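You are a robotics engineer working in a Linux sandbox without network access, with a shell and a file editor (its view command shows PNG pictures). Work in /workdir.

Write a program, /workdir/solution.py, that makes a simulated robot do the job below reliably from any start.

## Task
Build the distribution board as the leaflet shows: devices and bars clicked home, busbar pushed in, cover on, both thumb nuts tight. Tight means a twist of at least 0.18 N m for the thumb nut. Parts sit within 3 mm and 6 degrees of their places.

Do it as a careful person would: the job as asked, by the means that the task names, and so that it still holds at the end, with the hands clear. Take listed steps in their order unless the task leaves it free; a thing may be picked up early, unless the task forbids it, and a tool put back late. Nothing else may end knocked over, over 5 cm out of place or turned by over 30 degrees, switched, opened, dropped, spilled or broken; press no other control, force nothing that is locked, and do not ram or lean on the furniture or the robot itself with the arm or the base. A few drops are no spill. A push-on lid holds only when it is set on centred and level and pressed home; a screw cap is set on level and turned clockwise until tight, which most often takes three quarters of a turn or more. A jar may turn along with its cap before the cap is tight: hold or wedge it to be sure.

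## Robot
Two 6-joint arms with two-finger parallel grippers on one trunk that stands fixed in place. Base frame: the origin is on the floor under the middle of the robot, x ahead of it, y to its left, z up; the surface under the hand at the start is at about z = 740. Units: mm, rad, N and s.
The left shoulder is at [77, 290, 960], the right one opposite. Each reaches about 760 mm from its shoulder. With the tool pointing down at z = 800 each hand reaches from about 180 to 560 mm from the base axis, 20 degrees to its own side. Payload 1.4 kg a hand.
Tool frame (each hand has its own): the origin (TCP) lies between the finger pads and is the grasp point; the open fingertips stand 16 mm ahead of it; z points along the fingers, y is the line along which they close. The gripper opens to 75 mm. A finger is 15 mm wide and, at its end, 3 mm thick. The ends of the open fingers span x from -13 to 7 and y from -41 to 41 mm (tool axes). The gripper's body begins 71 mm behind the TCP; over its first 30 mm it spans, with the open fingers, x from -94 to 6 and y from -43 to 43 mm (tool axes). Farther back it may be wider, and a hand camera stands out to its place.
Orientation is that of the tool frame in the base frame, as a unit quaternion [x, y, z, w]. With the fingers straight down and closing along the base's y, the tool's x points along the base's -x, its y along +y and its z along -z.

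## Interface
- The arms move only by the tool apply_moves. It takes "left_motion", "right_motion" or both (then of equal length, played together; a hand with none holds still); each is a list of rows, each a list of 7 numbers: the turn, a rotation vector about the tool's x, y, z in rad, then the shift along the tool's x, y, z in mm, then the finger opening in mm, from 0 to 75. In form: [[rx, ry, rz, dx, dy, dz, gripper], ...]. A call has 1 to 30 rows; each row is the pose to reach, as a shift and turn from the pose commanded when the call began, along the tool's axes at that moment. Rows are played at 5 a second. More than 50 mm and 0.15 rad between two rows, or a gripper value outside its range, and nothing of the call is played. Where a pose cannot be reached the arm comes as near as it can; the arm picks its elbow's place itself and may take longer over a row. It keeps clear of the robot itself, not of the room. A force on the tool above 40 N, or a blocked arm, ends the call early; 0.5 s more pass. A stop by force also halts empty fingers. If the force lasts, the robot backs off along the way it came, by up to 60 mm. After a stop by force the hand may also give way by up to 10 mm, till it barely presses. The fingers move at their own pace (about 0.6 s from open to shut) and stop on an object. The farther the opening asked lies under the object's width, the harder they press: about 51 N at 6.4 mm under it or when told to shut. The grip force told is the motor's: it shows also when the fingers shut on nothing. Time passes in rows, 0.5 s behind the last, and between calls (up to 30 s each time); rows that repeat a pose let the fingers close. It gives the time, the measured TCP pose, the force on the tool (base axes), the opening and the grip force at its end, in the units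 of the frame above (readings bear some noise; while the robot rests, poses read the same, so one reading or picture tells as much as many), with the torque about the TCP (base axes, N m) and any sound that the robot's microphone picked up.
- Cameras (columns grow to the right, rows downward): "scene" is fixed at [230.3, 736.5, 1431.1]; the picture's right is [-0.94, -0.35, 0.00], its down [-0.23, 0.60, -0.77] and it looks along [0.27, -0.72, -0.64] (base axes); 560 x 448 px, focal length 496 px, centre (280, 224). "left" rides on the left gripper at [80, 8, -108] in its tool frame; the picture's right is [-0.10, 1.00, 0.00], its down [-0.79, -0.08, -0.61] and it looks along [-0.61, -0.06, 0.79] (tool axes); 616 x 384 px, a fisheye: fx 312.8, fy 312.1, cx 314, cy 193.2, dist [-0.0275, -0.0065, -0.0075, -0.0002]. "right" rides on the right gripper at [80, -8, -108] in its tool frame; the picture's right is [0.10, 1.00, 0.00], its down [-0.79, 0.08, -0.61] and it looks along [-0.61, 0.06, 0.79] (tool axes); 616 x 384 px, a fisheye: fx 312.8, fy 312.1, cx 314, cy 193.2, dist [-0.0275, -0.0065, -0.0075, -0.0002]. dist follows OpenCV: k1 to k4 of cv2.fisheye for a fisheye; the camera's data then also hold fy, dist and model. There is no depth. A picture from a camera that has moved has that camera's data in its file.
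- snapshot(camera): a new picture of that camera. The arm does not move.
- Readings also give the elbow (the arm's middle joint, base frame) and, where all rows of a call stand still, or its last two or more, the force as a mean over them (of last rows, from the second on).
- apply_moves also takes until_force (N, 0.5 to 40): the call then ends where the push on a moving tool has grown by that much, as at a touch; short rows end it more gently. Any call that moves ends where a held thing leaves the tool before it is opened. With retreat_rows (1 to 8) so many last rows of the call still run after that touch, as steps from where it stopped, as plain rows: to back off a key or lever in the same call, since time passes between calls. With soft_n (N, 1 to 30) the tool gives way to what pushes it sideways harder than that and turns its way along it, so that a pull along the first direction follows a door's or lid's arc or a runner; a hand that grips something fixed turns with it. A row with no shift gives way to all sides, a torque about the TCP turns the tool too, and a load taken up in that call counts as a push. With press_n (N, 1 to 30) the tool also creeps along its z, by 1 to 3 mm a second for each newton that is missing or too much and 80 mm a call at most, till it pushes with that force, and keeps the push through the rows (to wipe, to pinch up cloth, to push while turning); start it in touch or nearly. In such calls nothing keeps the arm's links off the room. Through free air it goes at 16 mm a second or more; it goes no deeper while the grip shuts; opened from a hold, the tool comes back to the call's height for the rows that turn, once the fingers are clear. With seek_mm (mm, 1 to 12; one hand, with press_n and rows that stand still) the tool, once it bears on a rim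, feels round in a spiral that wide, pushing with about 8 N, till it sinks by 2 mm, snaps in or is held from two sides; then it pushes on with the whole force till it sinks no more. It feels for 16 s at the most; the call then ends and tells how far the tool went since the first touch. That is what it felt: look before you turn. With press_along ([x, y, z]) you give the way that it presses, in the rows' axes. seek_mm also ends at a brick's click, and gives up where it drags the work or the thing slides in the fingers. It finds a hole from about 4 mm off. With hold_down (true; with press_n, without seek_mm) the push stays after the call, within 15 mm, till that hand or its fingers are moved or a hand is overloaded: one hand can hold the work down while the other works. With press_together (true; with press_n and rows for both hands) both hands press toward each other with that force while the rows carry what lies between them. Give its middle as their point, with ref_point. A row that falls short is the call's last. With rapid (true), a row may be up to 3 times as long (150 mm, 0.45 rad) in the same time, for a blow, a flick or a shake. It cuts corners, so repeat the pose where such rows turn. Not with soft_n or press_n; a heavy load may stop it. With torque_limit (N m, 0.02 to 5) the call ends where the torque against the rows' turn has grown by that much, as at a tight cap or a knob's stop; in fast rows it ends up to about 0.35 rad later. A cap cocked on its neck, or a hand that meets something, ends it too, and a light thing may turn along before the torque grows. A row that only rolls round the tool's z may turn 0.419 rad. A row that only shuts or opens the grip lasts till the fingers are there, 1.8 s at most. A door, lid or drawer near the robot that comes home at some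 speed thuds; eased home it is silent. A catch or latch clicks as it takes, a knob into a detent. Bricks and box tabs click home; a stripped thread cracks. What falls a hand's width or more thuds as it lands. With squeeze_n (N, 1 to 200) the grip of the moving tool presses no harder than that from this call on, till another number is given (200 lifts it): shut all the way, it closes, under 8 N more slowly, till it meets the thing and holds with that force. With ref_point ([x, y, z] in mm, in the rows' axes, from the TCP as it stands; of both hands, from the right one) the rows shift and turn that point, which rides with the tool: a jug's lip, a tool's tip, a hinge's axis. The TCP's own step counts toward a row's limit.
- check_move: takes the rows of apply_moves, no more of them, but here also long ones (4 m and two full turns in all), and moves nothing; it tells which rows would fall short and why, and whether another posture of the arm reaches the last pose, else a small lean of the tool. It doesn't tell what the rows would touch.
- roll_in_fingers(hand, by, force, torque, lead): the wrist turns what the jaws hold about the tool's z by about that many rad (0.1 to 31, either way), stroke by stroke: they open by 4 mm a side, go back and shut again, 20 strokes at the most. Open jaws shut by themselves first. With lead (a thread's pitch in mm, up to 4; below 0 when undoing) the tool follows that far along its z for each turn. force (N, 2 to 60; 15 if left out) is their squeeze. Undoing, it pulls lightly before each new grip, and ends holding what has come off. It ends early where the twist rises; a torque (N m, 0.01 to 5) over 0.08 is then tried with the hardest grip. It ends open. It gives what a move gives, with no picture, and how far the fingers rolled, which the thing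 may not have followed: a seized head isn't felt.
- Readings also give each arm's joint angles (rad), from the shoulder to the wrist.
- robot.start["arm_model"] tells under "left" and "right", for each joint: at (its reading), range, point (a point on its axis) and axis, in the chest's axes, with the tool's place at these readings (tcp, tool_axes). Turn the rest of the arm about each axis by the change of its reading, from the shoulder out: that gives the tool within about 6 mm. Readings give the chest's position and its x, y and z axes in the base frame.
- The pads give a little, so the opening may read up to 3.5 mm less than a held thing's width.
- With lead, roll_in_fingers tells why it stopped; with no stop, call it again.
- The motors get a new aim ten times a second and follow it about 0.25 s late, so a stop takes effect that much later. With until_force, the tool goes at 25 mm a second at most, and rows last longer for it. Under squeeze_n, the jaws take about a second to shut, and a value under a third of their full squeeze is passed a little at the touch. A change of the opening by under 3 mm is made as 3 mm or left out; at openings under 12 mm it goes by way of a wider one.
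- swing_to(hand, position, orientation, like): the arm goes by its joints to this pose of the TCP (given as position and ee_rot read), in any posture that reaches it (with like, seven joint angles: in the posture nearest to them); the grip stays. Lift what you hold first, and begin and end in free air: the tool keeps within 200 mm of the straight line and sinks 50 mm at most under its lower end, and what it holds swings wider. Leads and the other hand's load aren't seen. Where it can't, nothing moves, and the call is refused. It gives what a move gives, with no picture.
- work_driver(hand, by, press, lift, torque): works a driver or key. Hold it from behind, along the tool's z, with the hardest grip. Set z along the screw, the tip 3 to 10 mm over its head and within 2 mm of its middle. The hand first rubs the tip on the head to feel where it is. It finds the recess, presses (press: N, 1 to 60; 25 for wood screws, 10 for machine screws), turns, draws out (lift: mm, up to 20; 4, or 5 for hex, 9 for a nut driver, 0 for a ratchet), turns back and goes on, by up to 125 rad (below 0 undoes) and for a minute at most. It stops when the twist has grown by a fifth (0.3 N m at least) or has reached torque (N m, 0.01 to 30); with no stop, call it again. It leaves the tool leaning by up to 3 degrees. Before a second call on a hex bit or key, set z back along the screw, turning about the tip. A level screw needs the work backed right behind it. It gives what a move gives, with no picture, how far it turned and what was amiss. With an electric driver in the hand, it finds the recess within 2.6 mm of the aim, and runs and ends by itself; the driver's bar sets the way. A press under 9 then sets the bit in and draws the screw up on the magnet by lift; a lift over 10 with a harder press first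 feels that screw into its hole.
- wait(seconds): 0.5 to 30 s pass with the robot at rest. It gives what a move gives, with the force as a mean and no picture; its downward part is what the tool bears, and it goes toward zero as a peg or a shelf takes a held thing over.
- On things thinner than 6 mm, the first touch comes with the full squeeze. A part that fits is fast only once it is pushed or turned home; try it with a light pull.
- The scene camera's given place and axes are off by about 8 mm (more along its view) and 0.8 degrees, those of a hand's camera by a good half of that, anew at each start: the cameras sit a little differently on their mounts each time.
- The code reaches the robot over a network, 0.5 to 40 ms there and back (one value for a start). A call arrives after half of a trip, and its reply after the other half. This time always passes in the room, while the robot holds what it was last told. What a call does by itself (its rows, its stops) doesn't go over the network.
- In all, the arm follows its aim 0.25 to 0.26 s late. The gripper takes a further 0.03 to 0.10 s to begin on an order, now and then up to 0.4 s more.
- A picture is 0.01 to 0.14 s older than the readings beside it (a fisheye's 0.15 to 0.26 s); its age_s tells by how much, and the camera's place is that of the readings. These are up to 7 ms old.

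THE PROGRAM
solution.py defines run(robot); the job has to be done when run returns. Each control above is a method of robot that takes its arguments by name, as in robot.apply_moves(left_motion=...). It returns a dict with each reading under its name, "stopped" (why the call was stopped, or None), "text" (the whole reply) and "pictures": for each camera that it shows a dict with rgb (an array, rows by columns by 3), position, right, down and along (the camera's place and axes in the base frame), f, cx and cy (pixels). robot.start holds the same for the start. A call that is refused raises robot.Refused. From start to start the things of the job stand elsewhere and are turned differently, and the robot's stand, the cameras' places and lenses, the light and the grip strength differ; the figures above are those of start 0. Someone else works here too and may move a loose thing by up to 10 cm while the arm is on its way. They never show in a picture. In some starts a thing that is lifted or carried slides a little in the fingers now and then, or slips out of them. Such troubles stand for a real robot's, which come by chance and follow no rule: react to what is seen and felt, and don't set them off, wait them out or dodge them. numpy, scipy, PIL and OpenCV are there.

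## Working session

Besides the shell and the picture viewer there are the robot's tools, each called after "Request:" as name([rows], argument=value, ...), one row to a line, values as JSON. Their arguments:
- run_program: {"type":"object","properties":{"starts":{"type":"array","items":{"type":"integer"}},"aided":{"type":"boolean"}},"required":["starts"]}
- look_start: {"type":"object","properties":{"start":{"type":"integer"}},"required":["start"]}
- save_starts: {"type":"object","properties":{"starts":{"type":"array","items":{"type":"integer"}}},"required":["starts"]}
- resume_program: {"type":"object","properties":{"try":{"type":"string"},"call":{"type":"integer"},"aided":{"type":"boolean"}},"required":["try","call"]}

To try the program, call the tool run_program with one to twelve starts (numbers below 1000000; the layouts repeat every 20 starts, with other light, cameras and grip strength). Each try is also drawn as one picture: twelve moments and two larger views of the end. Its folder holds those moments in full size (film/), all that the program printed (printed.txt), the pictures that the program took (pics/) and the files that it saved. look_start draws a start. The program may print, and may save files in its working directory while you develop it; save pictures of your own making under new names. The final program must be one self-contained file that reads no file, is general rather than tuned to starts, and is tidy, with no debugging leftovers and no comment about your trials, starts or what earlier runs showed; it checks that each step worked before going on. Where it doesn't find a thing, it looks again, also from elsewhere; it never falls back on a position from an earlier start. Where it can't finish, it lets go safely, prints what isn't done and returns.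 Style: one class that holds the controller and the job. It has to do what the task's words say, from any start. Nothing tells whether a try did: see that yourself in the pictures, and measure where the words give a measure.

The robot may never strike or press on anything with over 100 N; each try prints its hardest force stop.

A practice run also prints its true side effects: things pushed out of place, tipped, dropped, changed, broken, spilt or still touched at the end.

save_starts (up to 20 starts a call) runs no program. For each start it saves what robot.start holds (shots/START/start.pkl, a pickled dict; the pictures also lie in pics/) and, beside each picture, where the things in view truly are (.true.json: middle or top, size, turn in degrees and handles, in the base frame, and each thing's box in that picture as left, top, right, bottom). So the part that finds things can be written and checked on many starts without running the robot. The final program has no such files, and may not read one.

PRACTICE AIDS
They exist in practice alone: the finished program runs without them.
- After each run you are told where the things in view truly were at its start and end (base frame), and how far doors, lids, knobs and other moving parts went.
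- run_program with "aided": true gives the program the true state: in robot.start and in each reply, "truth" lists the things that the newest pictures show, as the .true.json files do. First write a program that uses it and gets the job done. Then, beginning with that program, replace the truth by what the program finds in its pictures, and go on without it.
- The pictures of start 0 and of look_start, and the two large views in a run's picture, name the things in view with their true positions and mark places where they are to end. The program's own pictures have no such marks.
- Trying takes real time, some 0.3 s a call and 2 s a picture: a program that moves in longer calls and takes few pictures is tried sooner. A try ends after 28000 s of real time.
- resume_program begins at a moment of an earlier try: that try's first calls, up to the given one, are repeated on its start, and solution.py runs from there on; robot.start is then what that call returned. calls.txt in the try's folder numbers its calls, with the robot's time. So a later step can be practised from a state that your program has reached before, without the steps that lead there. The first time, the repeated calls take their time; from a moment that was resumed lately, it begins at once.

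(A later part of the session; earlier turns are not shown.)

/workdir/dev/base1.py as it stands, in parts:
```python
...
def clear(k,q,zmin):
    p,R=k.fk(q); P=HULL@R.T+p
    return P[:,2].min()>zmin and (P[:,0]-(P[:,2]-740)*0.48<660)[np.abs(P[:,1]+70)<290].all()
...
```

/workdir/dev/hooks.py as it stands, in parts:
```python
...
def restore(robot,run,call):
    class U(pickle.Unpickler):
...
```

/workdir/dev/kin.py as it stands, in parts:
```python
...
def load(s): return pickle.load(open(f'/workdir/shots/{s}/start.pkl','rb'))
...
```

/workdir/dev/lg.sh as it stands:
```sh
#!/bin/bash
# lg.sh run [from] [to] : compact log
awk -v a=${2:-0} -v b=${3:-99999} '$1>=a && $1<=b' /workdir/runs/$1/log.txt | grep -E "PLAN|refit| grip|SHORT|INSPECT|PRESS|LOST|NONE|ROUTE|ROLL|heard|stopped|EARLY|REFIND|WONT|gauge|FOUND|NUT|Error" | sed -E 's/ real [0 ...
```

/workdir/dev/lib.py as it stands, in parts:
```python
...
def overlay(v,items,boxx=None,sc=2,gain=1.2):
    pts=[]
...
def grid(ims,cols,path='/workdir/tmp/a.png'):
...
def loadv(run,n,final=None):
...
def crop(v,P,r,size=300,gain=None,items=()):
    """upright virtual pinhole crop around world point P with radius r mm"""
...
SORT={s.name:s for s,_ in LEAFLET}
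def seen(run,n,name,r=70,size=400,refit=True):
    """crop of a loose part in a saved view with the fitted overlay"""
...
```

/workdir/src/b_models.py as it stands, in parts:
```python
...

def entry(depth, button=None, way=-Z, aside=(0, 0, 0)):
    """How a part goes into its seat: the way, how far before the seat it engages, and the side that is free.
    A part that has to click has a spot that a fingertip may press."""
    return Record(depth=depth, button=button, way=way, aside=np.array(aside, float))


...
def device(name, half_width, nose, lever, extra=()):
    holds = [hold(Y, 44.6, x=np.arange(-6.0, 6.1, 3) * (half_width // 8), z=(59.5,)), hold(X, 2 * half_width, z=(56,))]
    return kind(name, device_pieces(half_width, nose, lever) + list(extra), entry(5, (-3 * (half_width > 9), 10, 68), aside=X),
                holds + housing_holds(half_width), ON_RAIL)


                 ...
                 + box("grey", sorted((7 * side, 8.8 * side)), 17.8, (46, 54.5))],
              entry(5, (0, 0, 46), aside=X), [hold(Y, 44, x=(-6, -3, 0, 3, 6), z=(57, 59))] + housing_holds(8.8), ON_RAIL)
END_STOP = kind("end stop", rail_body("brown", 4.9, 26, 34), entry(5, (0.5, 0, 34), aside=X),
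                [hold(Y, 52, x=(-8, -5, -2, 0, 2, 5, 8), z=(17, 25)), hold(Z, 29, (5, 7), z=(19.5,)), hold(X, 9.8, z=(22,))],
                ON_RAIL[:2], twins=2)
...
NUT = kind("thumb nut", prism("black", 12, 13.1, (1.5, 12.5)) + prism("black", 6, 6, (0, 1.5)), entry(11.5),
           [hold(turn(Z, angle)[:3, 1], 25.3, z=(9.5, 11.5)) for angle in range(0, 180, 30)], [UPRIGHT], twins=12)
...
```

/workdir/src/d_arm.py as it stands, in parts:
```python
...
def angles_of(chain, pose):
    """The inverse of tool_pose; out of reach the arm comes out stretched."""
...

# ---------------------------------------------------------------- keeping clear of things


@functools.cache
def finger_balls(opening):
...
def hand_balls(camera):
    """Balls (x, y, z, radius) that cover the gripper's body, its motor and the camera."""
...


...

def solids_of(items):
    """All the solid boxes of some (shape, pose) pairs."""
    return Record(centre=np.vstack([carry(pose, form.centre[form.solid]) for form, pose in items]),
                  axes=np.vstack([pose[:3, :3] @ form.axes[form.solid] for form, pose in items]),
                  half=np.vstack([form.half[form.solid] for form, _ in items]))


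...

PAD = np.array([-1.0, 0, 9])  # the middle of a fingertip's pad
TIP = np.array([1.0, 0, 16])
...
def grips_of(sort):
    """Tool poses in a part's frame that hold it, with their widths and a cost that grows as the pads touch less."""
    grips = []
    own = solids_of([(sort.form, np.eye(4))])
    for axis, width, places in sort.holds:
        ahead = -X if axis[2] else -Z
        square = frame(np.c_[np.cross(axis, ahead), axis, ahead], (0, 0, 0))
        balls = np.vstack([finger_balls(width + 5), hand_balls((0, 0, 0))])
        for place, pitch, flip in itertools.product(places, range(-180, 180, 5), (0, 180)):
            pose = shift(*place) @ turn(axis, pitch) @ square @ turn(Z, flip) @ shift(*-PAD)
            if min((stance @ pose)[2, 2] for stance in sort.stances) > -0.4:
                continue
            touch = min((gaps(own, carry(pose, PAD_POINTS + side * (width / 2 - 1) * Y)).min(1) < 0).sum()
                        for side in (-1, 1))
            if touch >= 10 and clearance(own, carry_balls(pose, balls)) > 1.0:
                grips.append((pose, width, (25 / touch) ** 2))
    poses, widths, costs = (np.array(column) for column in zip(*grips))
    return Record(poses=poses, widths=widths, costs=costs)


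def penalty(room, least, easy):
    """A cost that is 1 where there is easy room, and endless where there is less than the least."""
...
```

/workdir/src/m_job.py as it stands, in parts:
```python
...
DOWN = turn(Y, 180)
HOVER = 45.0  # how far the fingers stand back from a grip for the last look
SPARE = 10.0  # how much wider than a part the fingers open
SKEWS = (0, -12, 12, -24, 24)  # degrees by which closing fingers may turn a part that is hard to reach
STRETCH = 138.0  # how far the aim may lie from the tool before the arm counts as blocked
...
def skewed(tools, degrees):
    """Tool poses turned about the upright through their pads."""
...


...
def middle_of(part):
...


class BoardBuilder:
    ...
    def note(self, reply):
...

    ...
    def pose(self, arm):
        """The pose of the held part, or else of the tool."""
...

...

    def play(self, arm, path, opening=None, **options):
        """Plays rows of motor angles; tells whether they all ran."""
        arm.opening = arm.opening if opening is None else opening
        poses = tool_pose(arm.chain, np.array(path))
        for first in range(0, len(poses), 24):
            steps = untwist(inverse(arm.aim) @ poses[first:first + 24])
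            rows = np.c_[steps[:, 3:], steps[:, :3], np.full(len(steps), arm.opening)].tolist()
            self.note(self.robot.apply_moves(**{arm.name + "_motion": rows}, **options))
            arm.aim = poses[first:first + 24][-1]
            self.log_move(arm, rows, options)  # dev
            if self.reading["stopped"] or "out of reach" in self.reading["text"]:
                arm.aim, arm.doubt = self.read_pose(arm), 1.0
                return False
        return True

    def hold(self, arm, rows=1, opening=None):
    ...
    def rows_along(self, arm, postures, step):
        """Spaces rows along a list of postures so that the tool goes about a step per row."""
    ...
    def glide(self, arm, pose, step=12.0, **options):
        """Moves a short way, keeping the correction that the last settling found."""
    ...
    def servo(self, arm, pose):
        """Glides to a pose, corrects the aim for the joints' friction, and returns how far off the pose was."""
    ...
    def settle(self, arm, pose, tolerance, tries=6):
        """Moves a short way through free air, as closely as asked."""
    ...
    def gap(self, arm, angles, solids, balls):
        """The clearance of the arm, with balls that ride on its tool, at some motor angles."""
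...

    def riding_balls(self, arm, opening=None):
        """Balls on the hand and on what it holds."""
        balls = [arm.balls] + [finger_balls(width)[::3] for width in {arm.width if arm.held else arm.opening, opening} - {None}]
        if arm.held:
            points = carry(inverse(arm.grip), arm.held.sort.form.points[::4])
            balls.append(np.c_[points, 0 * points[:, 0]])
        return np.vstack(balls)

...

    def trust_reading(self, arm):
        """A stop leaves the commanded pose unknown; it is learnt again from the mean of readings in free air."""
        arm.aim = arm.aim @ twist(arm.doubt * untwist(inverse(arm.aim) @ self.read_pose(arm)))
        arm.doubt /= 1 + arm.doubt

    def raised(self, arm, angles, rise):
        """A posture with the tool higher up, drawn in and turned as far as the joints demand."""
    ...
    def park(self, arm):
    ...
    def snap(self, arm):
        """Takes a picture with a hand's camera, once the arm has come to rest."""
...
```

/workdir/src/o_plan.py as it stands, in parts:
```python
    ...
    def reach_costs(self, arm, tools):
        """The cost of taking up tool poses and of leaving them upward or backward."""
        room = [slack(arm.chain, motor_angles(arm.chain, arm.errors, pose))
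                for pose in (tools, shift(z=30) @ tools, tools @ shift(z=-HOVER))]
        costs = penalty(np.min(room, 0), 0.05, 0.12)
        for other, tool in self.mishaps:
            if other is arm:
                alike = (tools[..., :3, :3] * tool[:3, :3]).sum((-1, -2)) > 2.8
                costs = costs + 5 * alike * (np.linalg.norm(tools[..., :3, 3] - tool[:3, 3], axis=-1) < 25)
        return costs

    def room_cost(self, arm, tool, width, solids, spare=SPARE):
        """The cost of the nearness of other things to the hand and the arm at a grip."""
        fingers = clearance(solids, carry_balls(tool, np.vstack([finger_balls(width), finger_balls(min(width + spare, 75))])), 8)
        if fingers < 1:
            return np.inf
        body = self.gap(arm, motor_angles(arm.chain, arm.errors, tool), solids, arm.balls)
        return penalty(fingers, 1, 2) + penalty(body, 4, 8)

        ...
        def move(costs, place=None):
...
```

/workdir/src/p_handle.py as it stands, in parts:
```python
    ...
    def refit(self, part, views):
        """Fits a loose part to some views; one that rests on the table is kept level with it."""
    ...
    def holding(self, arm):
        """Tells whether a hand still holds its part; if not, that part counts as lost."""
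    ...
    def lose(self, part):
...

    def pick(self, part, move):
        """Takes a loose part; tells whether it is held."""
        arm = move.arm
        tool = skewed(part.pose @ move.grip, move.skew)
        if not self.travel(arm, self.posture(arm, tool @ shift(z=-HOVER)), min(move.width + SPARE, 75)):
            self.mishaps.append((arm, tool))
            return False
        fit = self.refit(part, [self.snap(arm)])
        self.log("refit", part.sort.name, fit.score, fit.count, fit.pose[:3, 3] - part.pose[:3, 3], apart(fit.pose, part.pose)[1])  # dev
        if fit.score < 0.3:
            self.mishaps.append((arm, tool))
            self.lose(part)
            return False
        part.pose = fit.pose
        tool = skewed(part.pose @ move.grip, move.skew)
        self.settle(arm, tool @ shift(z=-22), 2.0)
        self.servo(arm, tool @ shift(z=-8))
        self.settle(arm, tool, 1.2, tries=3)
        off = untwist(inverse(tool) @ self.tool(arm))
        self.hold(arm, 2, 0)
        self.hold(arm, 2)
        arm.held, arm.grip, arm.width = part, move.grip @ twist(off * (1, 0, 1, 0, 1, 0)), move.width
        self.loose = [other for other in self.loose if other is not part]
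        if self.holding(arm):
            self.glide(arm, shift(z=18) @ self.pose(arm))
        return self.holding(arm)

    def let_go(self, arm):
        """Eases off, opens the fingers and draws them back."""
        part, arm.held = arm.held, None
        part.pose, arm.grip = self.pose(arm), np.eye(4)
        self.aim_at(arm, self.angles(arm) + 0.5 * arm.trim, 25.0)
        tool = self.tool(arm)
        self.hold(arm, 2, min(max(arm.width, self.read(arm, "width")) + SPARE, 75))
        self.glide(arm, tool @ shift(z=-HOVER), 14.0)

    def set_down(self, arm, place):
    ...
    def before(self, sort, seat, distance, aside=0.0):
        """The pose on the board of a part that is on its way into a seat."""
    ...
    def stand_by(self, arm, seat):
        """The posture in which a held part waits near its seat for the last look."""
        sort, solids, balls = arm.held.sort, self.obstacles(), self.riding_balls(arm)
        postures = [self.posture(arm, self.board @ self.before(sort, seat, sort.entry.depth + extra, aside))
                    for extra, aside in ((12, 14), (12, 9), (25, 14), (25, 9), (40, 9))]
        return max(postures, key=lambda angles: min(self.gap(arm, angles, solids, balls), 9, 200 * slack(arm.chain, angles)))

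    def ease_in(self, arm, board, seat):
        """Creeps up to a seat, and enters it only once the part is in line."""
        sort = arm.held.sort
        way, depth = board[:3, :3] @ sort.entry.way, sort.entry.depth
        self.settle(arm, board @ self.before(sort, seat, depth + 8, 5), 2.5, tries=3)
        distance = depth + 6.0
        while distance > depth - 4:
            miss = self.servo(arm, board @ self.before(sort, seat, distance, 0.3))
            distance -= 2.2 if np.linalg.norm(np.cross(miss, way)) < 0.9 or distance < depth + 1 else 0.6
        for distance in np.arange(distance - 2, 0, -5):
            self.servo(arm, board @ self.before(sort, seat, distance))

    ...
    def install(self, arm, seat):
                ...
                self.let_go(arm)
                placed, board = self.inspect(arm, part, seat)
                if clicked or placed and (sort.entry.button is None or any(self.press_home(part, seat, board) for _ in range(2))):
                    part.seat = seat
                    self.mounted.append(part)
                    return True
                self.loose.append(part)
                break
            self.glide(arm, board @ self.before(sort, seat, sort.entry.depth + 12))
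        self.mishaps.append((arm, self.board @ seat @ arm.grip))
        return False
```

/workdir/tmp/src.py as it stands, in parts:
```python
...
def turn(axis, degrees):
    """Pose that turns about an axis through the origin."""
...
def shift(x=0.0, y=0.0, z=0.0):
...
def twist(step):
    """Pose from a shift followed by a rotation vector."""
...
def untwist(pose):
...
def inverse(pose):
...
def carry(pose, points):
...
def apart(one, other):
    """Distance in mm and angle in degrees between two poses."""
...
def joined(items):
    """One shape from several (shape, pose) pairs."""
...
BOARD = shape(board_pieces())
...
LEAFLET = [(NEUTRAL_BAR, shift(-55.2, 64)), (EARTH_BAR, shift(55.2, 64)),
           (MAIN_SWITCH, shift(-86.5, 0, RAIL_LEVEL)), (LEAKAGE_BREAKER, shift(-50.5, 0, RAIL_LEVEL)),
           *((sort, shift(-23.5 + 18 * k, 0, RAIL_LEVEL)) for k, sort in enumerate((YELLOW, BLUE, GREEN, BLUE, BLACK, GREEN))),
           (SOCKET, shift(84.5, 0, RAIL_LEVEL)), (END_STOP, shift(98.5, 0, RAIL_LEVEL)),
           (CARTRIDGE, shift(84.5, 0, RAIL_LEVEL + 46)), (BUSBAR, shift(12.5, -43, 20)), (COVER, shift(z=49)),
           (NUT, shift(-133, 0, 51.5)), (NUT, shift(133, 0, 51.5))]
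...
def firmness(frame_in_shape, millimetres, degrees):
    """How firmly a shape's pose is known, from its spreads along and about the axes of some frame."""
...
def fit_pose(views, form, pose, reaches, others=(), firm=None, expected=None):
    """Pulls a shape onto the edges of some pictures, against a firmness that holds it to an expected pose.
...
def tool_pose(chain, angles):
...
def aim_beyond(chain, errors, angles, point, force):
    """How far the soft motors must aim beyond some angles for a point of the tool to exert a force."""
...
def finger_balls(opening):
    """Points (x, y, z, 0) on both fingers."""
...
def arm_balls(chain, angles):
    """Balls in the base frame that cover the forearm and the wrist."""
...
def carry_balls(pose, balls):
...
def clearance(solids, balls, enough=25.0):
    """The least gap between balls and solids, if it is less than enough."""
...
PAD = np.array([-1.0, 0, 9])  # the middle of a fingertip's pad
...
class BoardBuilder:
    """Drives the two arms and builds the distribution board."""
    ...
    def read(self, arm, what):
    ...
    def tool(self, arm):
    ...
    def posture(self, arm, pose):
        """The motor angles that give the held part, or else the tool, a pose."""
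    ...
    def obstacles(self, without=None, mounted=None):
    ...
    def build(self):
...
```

```bash
cd /workdir && head -c 600 runs/016_start13/calls.txt; sed -n 300,304p runs/016_start13/calls.txt | cut -c1-400; cat >> dev/lib.py <<'E'
_SHARED={**{s.name:s for s,_ in LEAFLET},**{'seat%d'%k:s for k,(_,s) in enumerate(LEAFLET)}}
def loadcp(run,call):
    class U(pickle.Unpickler):
        def persistent_load(s,k): return _SHARED[k]
    d,extra=U(open('/workdir/runs/%s/cp%04d.pkl'%(run,call),'rb')).load()
    b=BoardBuilder.__new__(BoardBuilder); b.__dict__.update(d); b.log=lambda *a:print(*a)
    return b,Record(**extra)
E
cat > tmp/t.py <<'E'
exec(open('/workdir/dev/lib.py').read())
for s in (13,0,11,10):
    run='016_start%d'%s; L=open(f'runs/{run}/log.txt').read().split('\n')
    for i,l in enumerate(L):
        if 'CHECKPOINT in' in l:
            b,e=loadcp(run,int(l.split()[-1])); arm=e.arm; last=None
            for j in range(i+1,i+14):
                if 'PUSH' in L[j]: last=(float(L[j].split()[2]),'BLOCK' if 'blocked' in L[j-1] else 'snap' if 'snap' in L[j-1] else 'none',L[j-1].split()[3],re.findall(r'in row \d',L[j-1]))
                if 'SHORT' in L[j]: break
            if not last or (last[1]=='snap' and last[0]<19): continue
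            ang=b.posture(arm,e.board@e.seat); q=aim_beyond(arm.chain,arm.errors,ang,carry(inverse(arm.grip),(0,0,0)),-Z*last[0])
            d=apart(*tool_pose(arm.chain,np.array([ang,ang+q])))
            print(s,arm.held.sort.name[:12],last,q,'%.0f mm %.0f deg'%d,'lean %.0f'%np.degrees(np.arccos(-(e.board@e.seat@arm.grip)[2,2])),ang[2].round(2))
E
python tmp/t.py
```

```text
1 3.0 s apply_moves
2 4.9 s apply_moves
3 6.0 s apply_moves
4 7.2 s apply_moves
5 7.9 s apply_moves
6 7.9 s snapshot
7 9.2 s apply_moves
8 10.3 s apply_moves
9 11.0 s apply_moves
10 11.1 s snapshot
11 13.7 s apply_moves
12 14.5 s apply_moves
13 14.5 s snapshot
14 16.7 s apply_moves
15 17.4 s apply_moves
16 17.4 s snapshot
17 19.3 s apply_moves
18 20.1 s apply_moves
19 20.1 s snapshot
20 23.4 s apply_moves
21 24.1 s apply_moves
22 24.1 s snapshot
23 26.0 s apply_moves
24 26.7 s apply_moves
25 26.8 s snapshot
26 28.5 s apply_moves
27 29.3 s apply_moves
28 29.3 s snapshot
29 30.6 s apply_moves
30300 351.5 s apply_moves
301 352.4 s apply_moves
302 353.3 s apply_moves
303 354.6 s apply_moves
304 355.3 s apply_moves
13 neutral bar (15.0, 'BLOCK', '2', ['in row 2']) [-0.    0.1   0.06  0.18 -0.05  0.  ] 120 mm 20 deg lean 43 1.32
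13 earth bar (23.0, 'none', '1', []) [ 0.    0.15  0.08  0.1  -0.24 -0.  ] 151 mm 24 deg lean 24 0.61
13 main switch (19.0, 'BLOCK', '1', ['in row 1']) [ 0.    0.14  0.08  0.22 -0.16  0.  ] 155 mm 26 deg lean 55 0.97
13 main switch (19.0, 'snap', '1', []) [-0.    0.11  0.06  0.    0.01 -0.  ] 72 mm 10 deg lean 10 0.84
13 earth leakag (19.0, 'snap', '2', []) [ 0.    0.13  0.08  0.17 -0.15  0.  ] 137 mm 23 deg lean 45 0.92
13 yellow break (19.0, 'snap', '1', []) [-0.    0.12  0.06  0.01 -0.    0.  ] 80 mm 11 deg lean 15 0.59
13 end stop (27.0, 'none', '1', []) [ 0.    0.15  0.08  0.09 -0.42 -0.  ] 159 mm 30 deg lean 43 1.3
13 end stop (27.0, 'none', '1', []) [ 0.    0.15  0.08  0.1  -0.42 -0.  ] 159 mm 30 deg lean 44 1.31
13 end stop (27.0, 'none', '1', []) [ 0.    0.15  0.08  0.1  -0.42 -0.  ] 160 mm 30 deg lean 44 1.31
0 neutral bar (19.0, 'BLOCK', '2', ['in row 2']) [-0.    0.13  0.08  0.17 -0.07  0.  ] 143 mm 22 deg lean 36 0.76
0 earth bar (19.0, 'snap', '1', []) [ 0.    0.12  0.06  0.02 -0.1  -0.  ] 94 mm 13 deg lean 4 0.61
0 main switch (19.0, 'snap', '1', []) [-0.    0.12  0.07  0.07 -0.02 -0.  ] 95 mm 14 deg lean 20 0.82
0 green breake (19.0, 'snap', '1', []) [ 0.    0.11  0.06  0.07 -0.1   0.  ] 88 mm 15 deg lean 30 1.13
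0 end stop (27.0, 'none', '1', []) [ 0.    0.14  0.07  0.   -0.33  0.  ] 124 mm 23 deg lean 55 1.25
11 neutral bar (15.0, 'BLOCK', '2', ['in row 2']) [0.   0.11 0.07 0.2  0.06 0.  ] 138 mm 22 deg lean 48 0.96
11 earth bar (10.0, 'BLOCK', '2', ['in row 2']) [ 0.    0.07  0.04  0.15  0.02 -0.  ] 92 mm 15 deg lean 48 1.33
11 main switch (19.0, 'snap', '2', []) [-0.    0.13  0.08  0.15 -0.05  0.  ] 126 mm 21 deg lean 31 0.72
11 earth leakag (19.0, 'snap', '2', []) [ 0.    0.12  0.07  0.09 -0.27  0.  ] 131 mm 23 deg lean 40 0.86
11 black breake (19.0, 'snap', '1', []) [ 0.    0.11  0.06  0.05 -0.22  0.  ] 106 mm 18 deg lean 54 0.92
11 arrester soc (19.0, 'snap', '2', []) [ 0.    0.11  0.05 -0.03 -0.31 -0.  ] 113 mm 19 deg lean 49 0.83
11 end stop (27.0, 'none', '1', []) [ 0.    0.15  0.07 -0.04 -0.42 -0.  ] 153 mm 26 deg lean 44 0.83
11 end stop (27.0, 'none', '1', []) [ 0.    0.16  0.08  0.02 -0.18 -0.  ] 123 mm 18 deg lean 4 0.84
10 neutral bar (23.0, 'BLOCK', '1', ['in row 1']) [-0.    0.16  0.09  0.18 -0.05  0.  ] 155 mm 25 deg lean 30 0.66
10 earth bar (27.0, 'none', '1', []) [ 0.    0.17  0.09  0.08 -0.23 -0.  ] 154 mm 24 deg lean 16 0.68
10 main switch (19.0, 'snap', '1', []) [-0.    0.12  0.06  0.05 -0.    0.  ] 85 mm 13 deg lean 16 0.78
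10 earth leakag (27.0, 'BLOCK', '1', ['in row 1']) [-0.    0.17  0.1   0.09  0.08 -0.  ] 130 mm 21 deg lean 26 0.66
10 earth leakag (19.0, 'snap', '1', []) [ 0.    0.12  0.07  0.11 -0.09  0.  ] 110 mm 18 deg lean 30 0.82
10 blue breaker (19.0, 'snap', '1', []) [ 0.    0.12  0.07  0.07 -0.07  0.  ] 96 mm 15 deg lean 26 0.89
10 green breake (19.0, 'snap', '1', []) [ 0.    0.12  0.07  0.05 -0.04  0.  ] 89 mm 14 deg lean 20 0.87
10 blue breaker (19.0, 'snap', '1', []) [ 0.    0.11  0.06  0.03 -0.02  0.  ] 82 mm 12 deg lean 16 0.85
10 black breake (19.0, 'snap', '1', []) [ 0.    0.11  0.06  0.05 -0.04  0.  ] 84 mm 13 deg lean 21 0.98
10 green breake (19.0, 'snap', '1', []) [ 0.    0.11  0.06  0.08 -0.17  0.  ] 99 mm 17 deg lean 45 1.27
```

```bash
cd /workdir && cat > dev/raw.sh <<'E'
#!/bin/bash
awk -v a=$2 -v b=$3 '$1>=a && $1<=b' /workdir/runs/$1/log.txt | sed -E 's/ +/ /g; s/\[ /[/g; s/ \]/]/g; s/; the commanded.*//; s/\.00//g; s/ rows//' | grep -v "${4:-XXX}" | cut -c1-150
E
chmod +x dev/raw.sh; dev/raw.sh 016_start0 837 866 servo; echo; dev/raw.sh 016_start10 413 450 "#"
```

```text
837.2 #744 r 1 [490.4 -195.7 774.3] err [58.3 43.8 90.1] F [-1.2 -0.9 26.5] w 51.10 g 51.10 
837.2 PUSH 27 [3.83 -4.88 -6.8 -1.17 -1.27 -0.1]
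838.9 #745 r 6 [493.8 -193. 781.1] err [3.5 2. 10.1] F [1.5 0.3 0.7] w 51.10 g 51.30 
838.9 SHORT 0.37 False
839.6 #746 r 1 [493.9 -192.5 781.4] err [0.4 0.1 1.2] F [0.9 -0.1 -0.2] w 51.10 g 51.10 
840.7 #747 r 2 [494. -192.7 781.1] err [0.5 -0.1 0.9] F [-0.2 -0.5 0.2] w 62.10 g 0.10 
842.0 #748 r 4 [490.3 -227.6 801.9] err [-2.3 1.2 -3.2] F [1.6 -0.9 -0.9] w 62.10 g 0.10 
842.8 #749 r 1 [490.3 -227.4 801.5] err [-2.3 1.4 -3.6] F [0.1 -0.3 -0.5] w 62.10 g 0.10 
842.8 #750 view 94 right
842.8 local board 0.46 589 [-0.26 1.83 1.16 0.14 0.22 -0.17]
842.8 INSPECT end stop 0.42 76 [1.17 -0.32 -0.23 0.52 0.01 0.31]
842.8 PRESS 1 ('right', array([0.04, 0.17, -0.98]))
847.1 #751 r 22 [483.8 -211. 870.5] err [-12.9 -28.2 47.2] F [1.2 -0.4 0.3] w 0 g 36.90 stopped in row 14 (right hand): the held thing left the tool
847.1 PRESS 3.84 ('right', array([0. , 0.26, -0.97]))
850.8 #752 r 12 [499.5 -187.1 826.8] err [0.7 -1.1 3.5] F [0. 0.4 0.6] w 0 g 37.20 
851.5 #753 r 1 [499.4 -186.9 826.7] err [-0.1 0.2 -0.1] F [0.2 -0.7 0.2] w 0 g 37.40 
851.5 #754 view 95 right
851.5 local board 0.61 1159 [-1.2 -0.23 0.77 0. 0.26 0.21]
853.1 #755 r 2 [497.6 -181.6 804.] err [0. 0.7 -0.2] F [0.7 -0.5 0.3] w 0 g 37.50 
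853.8 #756 r 1 [497.9 -181.9 802.5] err [0.4 0.9 3.2] F [-0.3 -0.1 1.4] w 0 g 37.50 
854.5 #757 r 1 [498. -183.2 800.8] err [6.4 4.5 23.5] F [-2.5 -1.2 9.3] w 0 g 37.30 
854.5 PUSH 6 [-0.62 -0.16 -1.81 0.18 0.07 -0.02]
855.5 #758 r 2 [497.7 -183. 799.4] err [14.9 11.2 47.7] F [-1. -1.5 15.5] w 0 g 37.10 
855.5 PUSH 14 [-0.47 -0.46 -0.4 0.35 0.28 -0.1]
856.2 #759 r 1 [497.8 -183.2 798.7] err [22.4 16.2 65.6] F [-1.2 -2. 22.2] w 0 g 37 
856.2 PUSH 20 [-0.75 -0.73 0.2 0.41 0.05 -0.23]
856.9 #760 r 1 [497.5 -183.2 797.7] err [27.5 19.7 76.7] F [-1. -2.4 25.6] w 0 g 36.90 
856.9 PUSH 24 [-0.63 -1.1 1.16 0.53 0.02 -0.26]
857.6 #761 r 1 [496.3 -183.6 796.3] err [32. 22.9 87.2] F [-2.5 -2.4 29.6] w 0 g 36.70 
857.6 PUSH 28 [0.02 -2.35 2.4 0.66 0.08 -0.13]
858.3 #762 r 1 [493.8 -183.6 791.3] err [35.6 26.6 93.9] F [-0.3 -3.1 31.3] w 0 g 37.40 
858.3 PUSH 32 [1.45 -4.71 7.23 1.37 0.59 -0.03]
859.9 #763 r 5 [498.2 -181.9 802.4] err [2.7 2.7 12.] F [1.5 -2. 4.9] w 0 g 37.20 
861.1 #764 r 3 [495.9 -184.8 813.1] err [-2.8 1.9 -7.9] F [-2.2 -0.5 -0.2] w 0 g 37.30 
861.1 CHECKPOINT step 764
861.1 PLAN end stop right 1.60 w 52 lean 5.03 5 skew 0 at [492. -179. 767.] seat real 744 cpu 50
865.2 #765 r 14 [503.1 -192.4 826.9] err [6.5 1.1 7.9] F [0.2 -0.4 3.5] w 61.40 g 0 heard: pop
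866.0 #766 r 1 [503.1 -192.5 826.9] err [3.2 0.4 3.9] F [1.2 0.1 3.2] w 61.40 g 0.10 
866.0 #767 view 96 right
866.0 refit end stop 0.32 61.50 [5.05 -9.49 5.26] 9.06

413.4 grip 0.45 159 [1.59 0.3 -1.26 0.48 -1.36 0.03]
413.4 local board 0.53 536 [1.76 0.78 0.54 0.2 -0.04 -0.14]
414.8 servo [-3.37 -0.93 4.89] [-0.25 -0.03 0.16]
415.5 servo [-2.14 0.19 4.39] [-0.53 0.05 0.26]
416.2 servo [-2.77 0.21 3.64] [-0.72 0.05 0.38]
416.9 servo [-2.46 -4.4 5.81] [-0.29 -1.15 -0.12]
417.6 servo [-2.12 -3.65 5.8] [-0.36 -1.23 -0.14]
418.5 servo [-3.21 -4.94 6.25] [-0.4 -0.91 -0.06]
419.2 servo [-1.97 -3.37 7.02] [-0.23 -1.05 -0.03]
419.9 servo [-2.09 -3.5 7.09] [-0.51 -0.9 -0.26]
420.6 servo [-2.43 -3.7 8.08] [-0.28 -0.98 -0.2]
421.3 servo [-2.18 -3.5 8.57] [-0.06 -1.07 -0.06]
422.0 servo [-2.23 -3.59 8.98] [-0.28 -0.98 -0.2]
422.8 servo [-2.05 -3.27 9.77] [-0.04 -1.05 -0.14]
423.5 servo [-1.96 -3.38 10.12] [-0.21 -1.07 -0.1]
424.2 servo [-1.76 -3.37 12.66] [-0.04 -1.05 -0.14]
424.9 servo [-1.99 -3.35 14.39] [-0.05 -1.22 -0.07]
425.8 SHORT 14.77
425.8 CHECKPOINT in 388
425.8 SHORT 14.77 False
432.6 grip 0.52 151 [0.23 0.08 -0.5 -0.29 0.36 0.19]
432.6 local board 0.53 532.50 [1.77 0.28 0.14 0.13 0.01 -0.18]
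433.7 servo [-2.38 -1.41 4.27] [-0.75 0.07 0.37]
434.4 servo [-2.19 -1.8 5.01] [-0.15 -0.34 0.34]
435.1 servo [-1.94 -1.49 4.22] [-0.28 -0.24 -0.11]
435.9 servo [-1.29 -5.61 6.58] [0.08 -1.2 -0.04]
436.6 servo [-1.54 -4.77 6.21] [0.11 -1.37 -0.12]
437.3 servo [-1.38 -4.57 6.37] [-0.01 -1.29 0.02]
438.0 servo [-1.25 -4.48 6.78] [-0.25 -1.22 -0.04]
438.7 servo [-1.25 -4.68 7.58] [-0.25 -1.22 -0.04]
439.4 servo [-1.24 -4.59 8.19] [-0.16 -1.12 -0.1]
440.1 servo [-1.14 -4.48 8.58] [-0.16 -1.12 -0.1]
440.9 servo [-1.14 -4.58 9.47] [0.03 -1.29 -0.14]
441.6 servo [-1.13 -4.49 9.63] [-0.06 -1.21 -0.16]
442.3 servo [-1.02 -4.56 10.45] [-0.05 -1.37 -0.16]
443.1 servo [1.24 -1.53 -4.44] [0.21 -0.28 -0.99]
443.8 servo [1.29 -1.42 -2.1] [0.53 -0.35 -0.58]
444.7 SHORT -1.98
444.7 CHECKPOINT in 408
445.4 PUSH 10 [-0.1 0.35 -2.49 0.3 -0.03 -0.38]
446.1 PUSH 15 [-0.46 -0.25 -2.85 0.13 0.2 -0.08]
446.9 PUSH 19 [-0.45 -1.23 -4.31 -0.36 0.36 -0.11]
447.7 PUSH 23 [-2.32 -4.36 -9.59 -1.05 0.49 -0.03]
448.8 PUSH 27 [6.73 0.22 -0.98 -0.15 -1.46 -0.1]
449.7 SHORT -2.60 False
```

```bash
cd /workdir && cat >> dev/lib.py <<'E'
def scene_of(v):
    into=inverse(v.camera); items=[]
    if v.held: items.append((SORT[v.held].form,into@v.tool@inverse(v.grip)))
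    items.append((joined([(BOARD,np.eye(4))]+[(SORT[k].form,s) for k,s in v.mounted]),into@v.board))
    return items+[(SORT[k].form,into@p) for k,p in v.loose]
def full(run,n,sc=1,boxx=None,marks=True,gain=1.3):
    v=loadv(run,n); return overlay(v,scene_of(v) if marks else [],boxx,sc,gain)
def view_at(run,t):
    best=None
    for l in open(f'/workdir/runs/{run}/log.txt'):
        m=re.search(r'view (\d+)',l)
        if m and float(l.split()[0])<=t+0.01: best=int(m[1])
    return best
E
cat > tmp/t.py <<'E'
exec(open('/workdir/dev/lib.py').read())
r='016_start10'
b,e=loadcp(r,388); arm=e.arm; T=b.board@e.seat@arm.grip
print(arm.grip, clearance(b.obstacles(),carry_balls(T,finger_balls(arm.width))),clearance(b.obstacles(),carry_balls(T,arm.balls)))
ang=b.posture(arm,b.board@e.seat); print(ang,clearance(b.obstacles(),arm_balls(arm.chain,ang+arm.errors[:6])))
grid([full(r,view_at(r,413.4),2,(150,0,460,290)),full(r,view_at(r,879),2,(150,0,460,290))],2)
E
python tmp/t.py; dev/raw.sh 016_start10 866 879.5 "#"; ls runs/016_start10/film
```

```text
[[-0.9   0.    0.44 -0.38]
 [ 0.    1.   -0.01  0.3 ]
 [-0.44 -0.01 -0.9  67.57]
 [ 0.    0.    0.    1.  ]] 9.634187415637264 25.0
[-0.5   1.05  0.66  1.27 -0.4   0.97] 25.0
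866.8 refit arrester socket 0.72 200.50 [-11.64 6.56 -0.4] 28.07
870.2 servo [-10.88 24.24 10.9] [-2.98 0.42 -4.44]
871.1 servo [-10.28 22.63 9.71] [-2.85 0.01 -3.53]
871.8 servo [-10.46 22.93 8.15] [-3.52 -0.72 -3.02]
872.5 servo [-10.64 23.13 7.65] [-3.59 -0.6 -2.81]
873.2 servo [-10.83 22.95 8.24] [-3.56 -0.25 -2.8]
873.9 servo [-11.13 23.06 8.14] [-3.56 -0.25 -2.8]
874.9 servo [-5.58 26.53 17.64] [-3.52 -1.65 -2.6]
875.6 servo [-2.5 27.86 22.61] [-3.54 -2.48 -2.69]
876.3 servo [-2.5 27.86 22.71] [-3.54 -2.48 -2.69]
877.0 servo [-2.5 27.86 22.71] [-3.54 -2.48 -2.69]
879.2 LOST arrester socket 0.0 44
00_0s.png
01_39s.png
02_86s.png
03_132s.png
04_202s.png
05_324s.png
06_445s.png
07_678s.png
08_799s.png
09_937s.png
10_1155s.png
11_1282s.png
```

View /workdir/tmp/a.png

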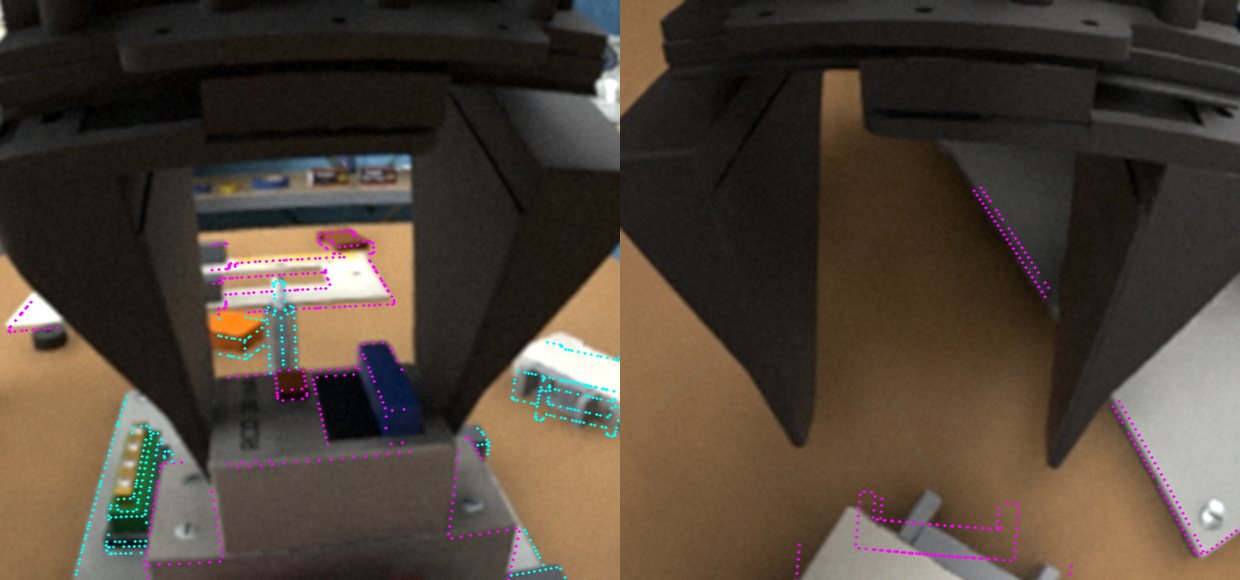

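```bash
cd /workdir && cat > tmp/t.py <<'E'
exec(open('/workdir/dev/lib.py').read())
ims=[]
for r,t,name in (('016_start13',124.6,'neutral bar'),('016_start13',250.7,'earth bar'),('016_start11',239.8,'earth bar')):
    ims.append(seen(r,view_at(r,t),name,55))
for r,t in (('016_start13',138.2),('016_start13',267.1),('016_start11',276)):
    v=loadv(r,view_at(r,t)); sort=SORT[v.held]; f=fit_pose([v],sort.form,v.tool@inverse(v.grip),(14,10,7,5,3,2),(),firmness(v.grip@shift(*PAD),(4,.4,4),(1,6,1)),v.tool@inverse(v.grip))
    ims.append(crop(v,carry(f.pose,sort.middle),55,400,items=[(sort.form,inverse(v.camera)@f.pose)]))
grid(ims,3)
E
python tmp/t.py; dev/raw.sh 016_start13 250 258; dev/raw.sh 016_start11 239 246.5 "#"
```

```text
29 neutral bar 0.65 [ 493.44 -209.68  746.99]
41 earth bar 0.47 [271.13 112.76 747.4 ]
39 earth bar 0.44 [417.09 460.   745.94]
250.7 #212 r 1 [305. 65.3 784.9] err [2. -0.5 0.8] F [0.3 -0.8 -1.] w 65.80 g 0 
250.7 #213 view 41 right
250.7 refit earth bar 0.47 165.50 [0.06 3.89 0.4] 0.76
252.1 #214 r 3 [295.2 80.7 769.9] err [3.3 -2.9 0.2] F [-0.4 -1.5 0.5] w 65.80 g 0.10 
252.1 servo [3.25 -2.89 0.18] [0.25 0.01 -0.16]
252.8 #215 r 1 [294.4 83. 769.4] err [4.7 -2.6 -0.2] F [-1.2 -0.4 1.2] w 65.80 g 0 
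252.8 servo [2.46 -0.59 -0.33] [0.17 -0.07 0.04]
253.6 #216 r 1 [292. 84.9 769.1] err [4.1 -1. -0.8] F [0. 0.3 0.9] w 65.80 g 0.10 
253.6 servo [0.05 1.31 -0.64] [0.1 -0.04 -0.09]
254.5 #217 r 2 [282.2 93.3 763.9] err [1.4 0.2 2.5] F [-1.5 -1.1 1.2] w 65.80 g 0.10 
254.5 servo [-2.71 1.62 3.09] [-0.45 -0.12 -0.23]
255.2 #218 r 1 [280.9 97. 756.2] err [2.2 0.4 2.] F [-0.9 -0.4 -0.5] w 65.80 g 0.10 
255.2 servo [-0.02 0.6 0.5] [0.2 -0.12 0.02]
256.4 #219 r 2 [281. 97.2 755.7] err [2.3 0.6 1.5] F [0.5 0.9 1.2] w 54.90 g 57.70 
257.3 #220 r 2 [281.1 96.9 755.7] err [2.4 0.3 1.5] F [0.4 -0.2 0.6] w 54.90 g 57.70 
239.8 refit earth bar 0.44 172 [-11.92 6.47 -1.06] 0.28
240.9 servo [0.32 2.74 1.59] [-0.36 -0.11 0.06]
241.7 servo [-0.18 0.46 -0.64] [0.07 -0.1 0.13]
242.6 servo [-0.99 -0.97 0.32] [0.39 0.04 -0.17]
243.3 servo [1.42 0.09 0.34] [-0.27 -0.13 0.15]
244.0 servo [0.24 -0.5 0.03] [-0.08 0.05 -0.1]
246.2 LOST earth bar 0.0 56
```

View /workdir/tmp/a.png

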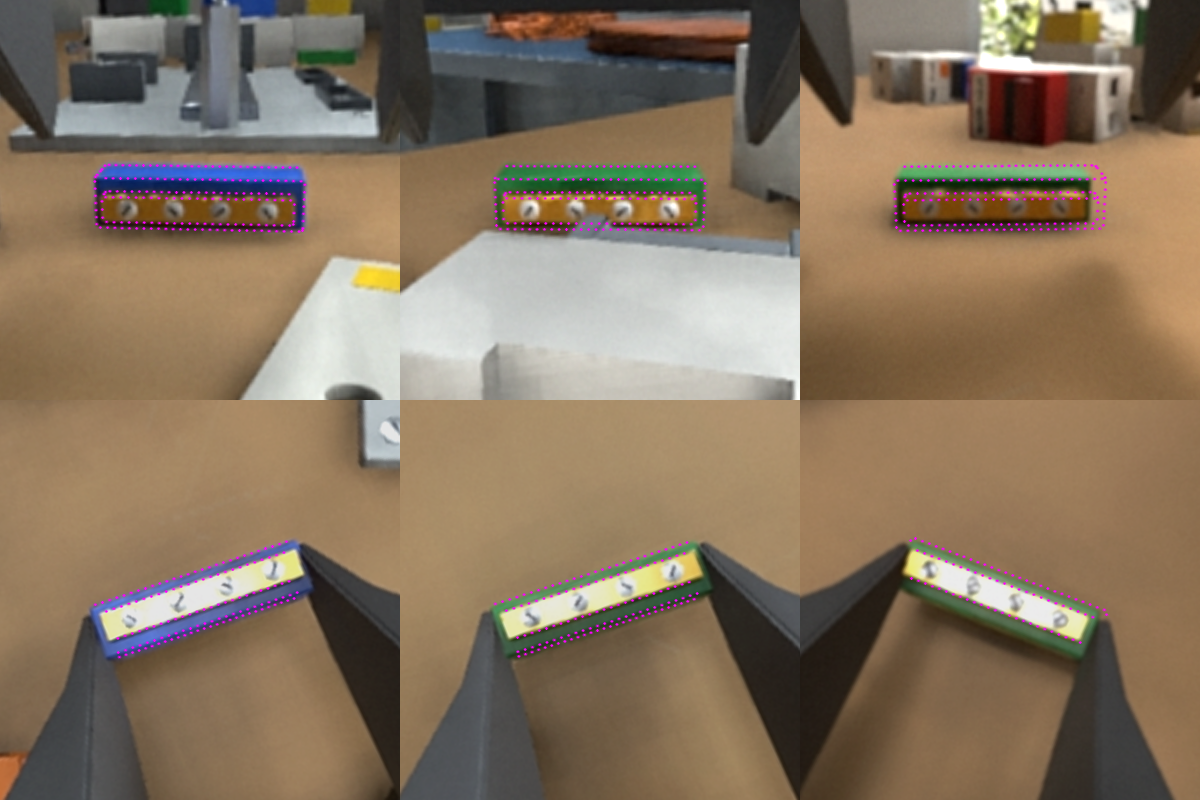

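```bash
cd /workdir && python - <<'E'
import re
def sub(f,a,b,n=1):
    s=open(f).read(); assert s.count(a)>=1,(f,a); open(f,'w').write(s.replace(a,b) if n==0 else s.replace(a,b,n))
m='src/m_job.py'
sub(m,'''    def play(self, arm, path, opening=None, **options):
        """Plays rows of motor angles; tells whether they all ran."""
        arm.opening = arm.opening if opening is None else opening
        poses = tool_pose(arm.chain, np.array(path))
        for first in range(0, len(poses), 24):
            steps = untwist(inverse(arm.aim) @ poses[first:first + 24])
            rows = np.c_[steps[:, 3:], steps[:, :3], np.full(len(steps), arm.opening)].tolist()
            self.note(self.robot.apply_moves(**{arm.name + "_motion": rows}, **options))
            arm.aim = poses[first:first + 24][-1]
''','''    def play(self, arm, path, openings=None, **options):
        """Plays rows of motor angles; tells whether they all ran."""
        poses = tool_pose(arm.chain, np.array(path))
        openings = np.broadcast_to(arm.opening if openings is None else openings, len(poses))
        for first in range(0, len(poses), 24):
            batch = slice(first, first + 24)
            steps = untwist(inverse(arm.aim) @ poses[batch])
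            rows = np.c_[steps[:, 3:], steps[:, :3], openings[batch]].tolist()
            self.note(self.robot.apply_moves(**{arm.name + "_motion": rows}, **options))
            arm.aim, arm.opening = poses[batch][-1], rows[-1][-1]
''')
s=open(m).read()
a=s.index('    def riding_balls'); b=s.index('    def trust_reading')
s=s[:a]+'''    def riding_balls(self, arm, openings):
        """Balls on the hand, with its fingers at some openings, and on what it holds."""
        if not arm.held:
            return np.vstack([arm.balls] + [finger_balls(round(opening))[::3] for opening in openings])
        points = carry(inverse(arm.grip), arm.held.sort.form.points[::4])
        return np.vstack([arm.balls, finger_balls(arm.width)[::3], np.c_[points, 0 * points[:, 0]]])

    def route(self, arm, goal, opening):
        """Postures that rise, cross over what is in the way and descend, with their clearances, or None."""
        start, solids = angles_of(arm.chain, arm.aim), self.obstacles()
        balls = [self.riding_balls(arm, openings) for openings in (np.linspace(arm.opening, opening, 4), [arm.opening], [opening])]
        ends = np.array([self.gap(arm, start, solids, balls[1]), self.gap(arm, goal, solids, balls[2])])
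        heights = tool_pose(arm.chain, np.array([start, goal]))[:, 2, 3]
        for margin, rise in itertools.product((18, 8), (0, 20, 45, 75, 110, 150, 200, 260)):
            tops = [self.raised(arm, angles, heights.min() + rise - height) for angles, height in zip((start, goal), heights)]
            legs = [self.rows_along(arm, np.linspace(*leg, 21), 14) for leg in (tops, (start, tops[0]), (tops[1], goal))]
            room = []
            for leg, riding, needed in zip(legs, balls, [margin, *np.minimum(ends - 2, margin)]):
                room.append(list(itertools.takewhile(lambda gap: gap > needed,
                                                     (self.gap(arm, angles, solids, riding) for angles in leg))))
                if len(room[-1]) < len(leg):
                    break
            else:
                return [legs[1], legs[0], legs[2]], np.concatenate([room[1], room[0], room[2]])
        self.log("NO ROUTE", ends)  # dev
        return None

    def travel(self, arm, goal, opening=None):
        """Moves to a posture, slowly where it is tight; the fingers move only where they are clear."""
        for other in self.arms:
            if other is not arm and not other.parked and arm.parked:
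                self.park(other)
        opening = arm.opening if opening is None else opening
        route = self.route(arm, goal, opening)
        if route is None:
            return False
        (rising, crossing, sinking), room = route
        postures = np.vstack([angles_of(arm.chain, arm.aim), rising, crossing, sinking])
        steps = ndimage.minimum_filter1d(np.clip(2.4 * room - 10, 12, 42), 3)
        path = self.rows_along(arm, postures, steps)
        risen, crossed = (np.abs(path - leg[-1]).sum(1).argmin() for leg in (rising, crossing))
        if opening != arm.opening:
            path = np.insert(path, [crossed] * max(0, 4 - crossed + risen), path[crossed], axis=0)
        arm.trim, arm.parked = np.zeros(6), False
        if not self.play(arm, path, np.where(np.arange(len(path)) > risen, opening, arm.opening)):
            return False
        self.trust_reading(arm)
        return True

'''+s[b:]
open(m,'w').write(s)
sub(m,'HOVER = 45.0  # how far the fingers stand back from a grip for the last look\nSPARE = 10.0  # how much wider than a part the fingers open\n','')
d='src/d_arm.py'
sub(d,'PAD = np.array([-1.0, 0, 9])','HOVER = 45.0  # how far the fingers stand back from a grip for the last look\nSPARE = 10.0  # how much wider than a part the fingers open\nPAD = np.array([-1.0, 0, 9])')
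sub(d,'''        balls = np.vstack([finger_balls(width + 5), hand_balls((0, 0, 0))])''','''        balls = swept(np.vstack([finger_balls(width + SPARE), hand_balls((0, 0, 0))]))''')
sub(d,'''            if touch >= 10 and clearance(own, carry_balls(pose, balls)) > 1.0:
                grips.append((pose, width, (25 / touch) ** 2))
''','''            room = clearance(own, carry_balls(pose, balls), SPARE / 2) if touch >= 10 else 0
            if room > 1.5:
                grips.append((pose, width, (25 / touch) ** 2 + (3 / room) ** 3))
''')
sub(d,'''def solids_of(items):''','''def swept(balls):
    """Balls that ride on the tool, along its way to a grip."""
    return np.vstack([balls - (0, 0, back, 0) for back in (0, HOVER / 2, HOVER)])


def solids_of(items):''')
s=open(d).read(); h='HOVER = 45.0  # how far the fingers stand back from a grip for the last look\nSPARE = 10.0  # how much wider than a part the fingers open\n'
s=s.replace(h,'').replace('keeping clear of things\n\n\n','keeping clear of things\n\n'+h+'\n\n'); open(d,'w').write(s)
o='src/o_plan.py'
sub(o,'''        fingers = clearance(solids, carry_balls(tool, np.vstack([finger_balls(width), finger_balls(min(width + spare, 75))])), 8)
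''','''        balls = np.vstack([finger_balls(width), swept(finger_balls(min(width + spare, 75)))])
        fingers = clearance(solids, carry_balls(tool, balls), 8)
''')
sub(o,'solids, arm.balls)\n        return penalty(fingers','solids, swept(arm.balls))\n        return penalty(fingers')
sub(o,'axis=-1) < 25)','axis=-1) < 50)')
p='src/p_handle.py'
s=open(p).read()
a=s.index('    def pick('); b=s.index('    def let_go')
s=s[:a]+'''    def pick(self, part, move):
        """Takes a loose part; tells whether it is held."""
        arm = move.arm
        planned = skewed(part.pose @ move.grip, move.skew)
        if not self.travel(arm, self.posture(arm, planned @ shift(z=-HOVER)), min(move.width + SPARE, 75)):
            self.mishaps.append((arm, planned))
            return False
        fit = self.refit(part, [self.snap(arm)])
        self.log("refit", part.sort.name, fit.score, fit.count, fit.pose[:3, 3] - part.pose[:3, 3], apart(fit.pose, part.pose)[1])  # dev
        if fit.score < 0.3:
            self.mishaps.append((arm, planned))
            self.lose(part)
            return False
        part.pose = fit.pose
        tool = skewed(part.pose @ move.grip, move.skew)
        cost = self.reach_costs(arm, tool) + self.room_cost(arm, tool, move.width, self.obstacles(without=part))
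        if cost > move.taking + 3 or np.greater(apart(tool, planned), (16, 10)).any():
            self.log("REPLAN", cost, move.taking)  # dev
            return False
        arrived = (self.settle(arm, tool @ shift(z=-22), 1.6) and np.linalg.norm(self.servo(arm, tool @ shift(z=-8))) < 9
                   and self.settle(arm, tool, 1.2, tries=3))
        if not arrived:
            self.log("BLOCKED PICK")  # dev
            self.mishaps.append((arm, planned))
            self.glide(arm, tool @ shift(z=-HOVER))
            return False
        off = untwist(inverse(tool) @ self.tool(arm))
        self.hold(arm, 2, 0)
        self.hold(arm, 2)
        arm.held, arm.grip, arm.width = part, move.grip @ twist(off * (1, 0, 1, 0, 1, 0)), move.width
        self.loose = [other for other in self.loose if other is not part]
        if self.holding(arm):
            self.glide(arm, shift(z=18) @ self.pose(arm))
        return self.holding(arm)

'''+s[b:]
s=s.replace('''self.obstacles(), self.riding_balls(arm)
        postures = [self.posture(arm, self.board @ self.before(sort, seat, sort.entry.depth + extra, aside))
                    for extra, aside in ((12, 14), (12, 9), (25, 14), (25, 9), (40, 9))]''','''self.obstacles(), self.riding_balls(arm, ())
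        postures = [self.posture(arm, self.board @ self.before(sort, seat, sort.entry.lead + extra, aside))
                    for extra, aside in ((5, 14), (5, 9), (17, 14), (17, 9), (32, 9))]''')
s=s.replace('''        self.settle(arm, board @ self.before(sort, seat, depth + 8, 5), 2.5, tries=3)
''','''        self.settle(arm, board @ self.before(sort, seat, sort.entry.lead, 5), 1.5, tries=4)
        for distance in np.arange(sort.entry.lead - 5, depth + 7, -5):
            self.servo(arm, board @ self.before(sort, seat, distance, 5))
''')
s=s.replace('self.glide(arm, board @ self.before(sort, seat, sort.entry.depth + 12))','self.glide(arm, board @ self.before(sort, seat, sort.entry.lead + 5, 2))')
open(p,'w').write(s)
b='src/b_models.py'
sub(b,'''def entry(depth, button=None, way=-Z, aside=(0, 0, 0)):
    """How a part goes into its seat: the way, how far before the seat it engages, and the side that is free.
    A part that has to click has a spot that a fingertip may press."""
    return Record(depth=depth, button=button, way=way, aside=np.array(aside, float))
''','''def entry(depth, button=None, way=-Z, aside=(0, 0, 0), lead=8):
    """How a part goes into its seat: the way, how far before the seat it engages, the side that is free,
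    and how much earlier it has to be in line. A part that has to click has a spot that a fingertip may press."""
    return Record(depth=depth, button=button, way=way, aside=np.array(aside, float), lead=depth + lead)


def rail_entry(button):
    return entry(5, button, aside=(1, 0.25, 0), lead=18)
''')
sub(b,'entry(5, (-3 * (half_width > 9), 10, 68), aside=X)','rail_entry((-3 * (half_width > 9), 10, 68))')
sub(b,'entry(5, (0, 0, 46), aside=X)','rail_entry((0, 0, 46))')
sub(b,'entry(5, (0.5, 0, 34), aside=X)','rail_entry((0.5, 0, 34))')
sub(b,'z=(59.5,)), hold(X','z=(59.5, 62)), hold(X')
E
sed -i 's/|FOUND|/|FOUND|REPLAN|BLOCKED|/' dev/lg.sh
cat > dev/e7.py <<'E'
def run(robot):
    b,_=restore(robot,RUN,CALL); b.gauge=shift(-4.82,4.91)
    for s,_ in LEAFLET: s.grips=None
    for p in b.loose:
        if p.sort is END_STOP: p.pose=shift(*middle_of(p))@turn(Z,180)@shift(*-middle_of(p))@p.pose
    b.loose.append(Record(sort=NUT,pose=shift(647-4.8,-296+4.9,740),cleared=True))
    b.build()
    for arm in b.arms: b.park(arm)
E
grep -n "CHECKPOINT step" runs/016_start0/log.txt | tail -6; python dev/build.py dev truthpose.py SURVEY_ONLY=False e6.py; timeout 500 python dev/plantest.py 0 2>&1 | tail -40 | cut -c1-150
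```

```text
1080:740.4 CHECKPOINT step 661
1133:774.6 CHECKPOINT step 691
1162:798.9 CHECKPOINT step 710
1168:803.6 CHECKPOINT step 713
1256:861.1 CHECKPOINT step 764
1287:884.8 CHECKPOINT step 782
1601 lines
0 EARLY busbar inf l14[45>45]skew12|neutr: r26[5>5] l19[50>40] l3[35>35]|earth: {green  l8[40>40]} l27[25>25] l25[5>5] l19[50>40] r3[35>35]|main : l11
```

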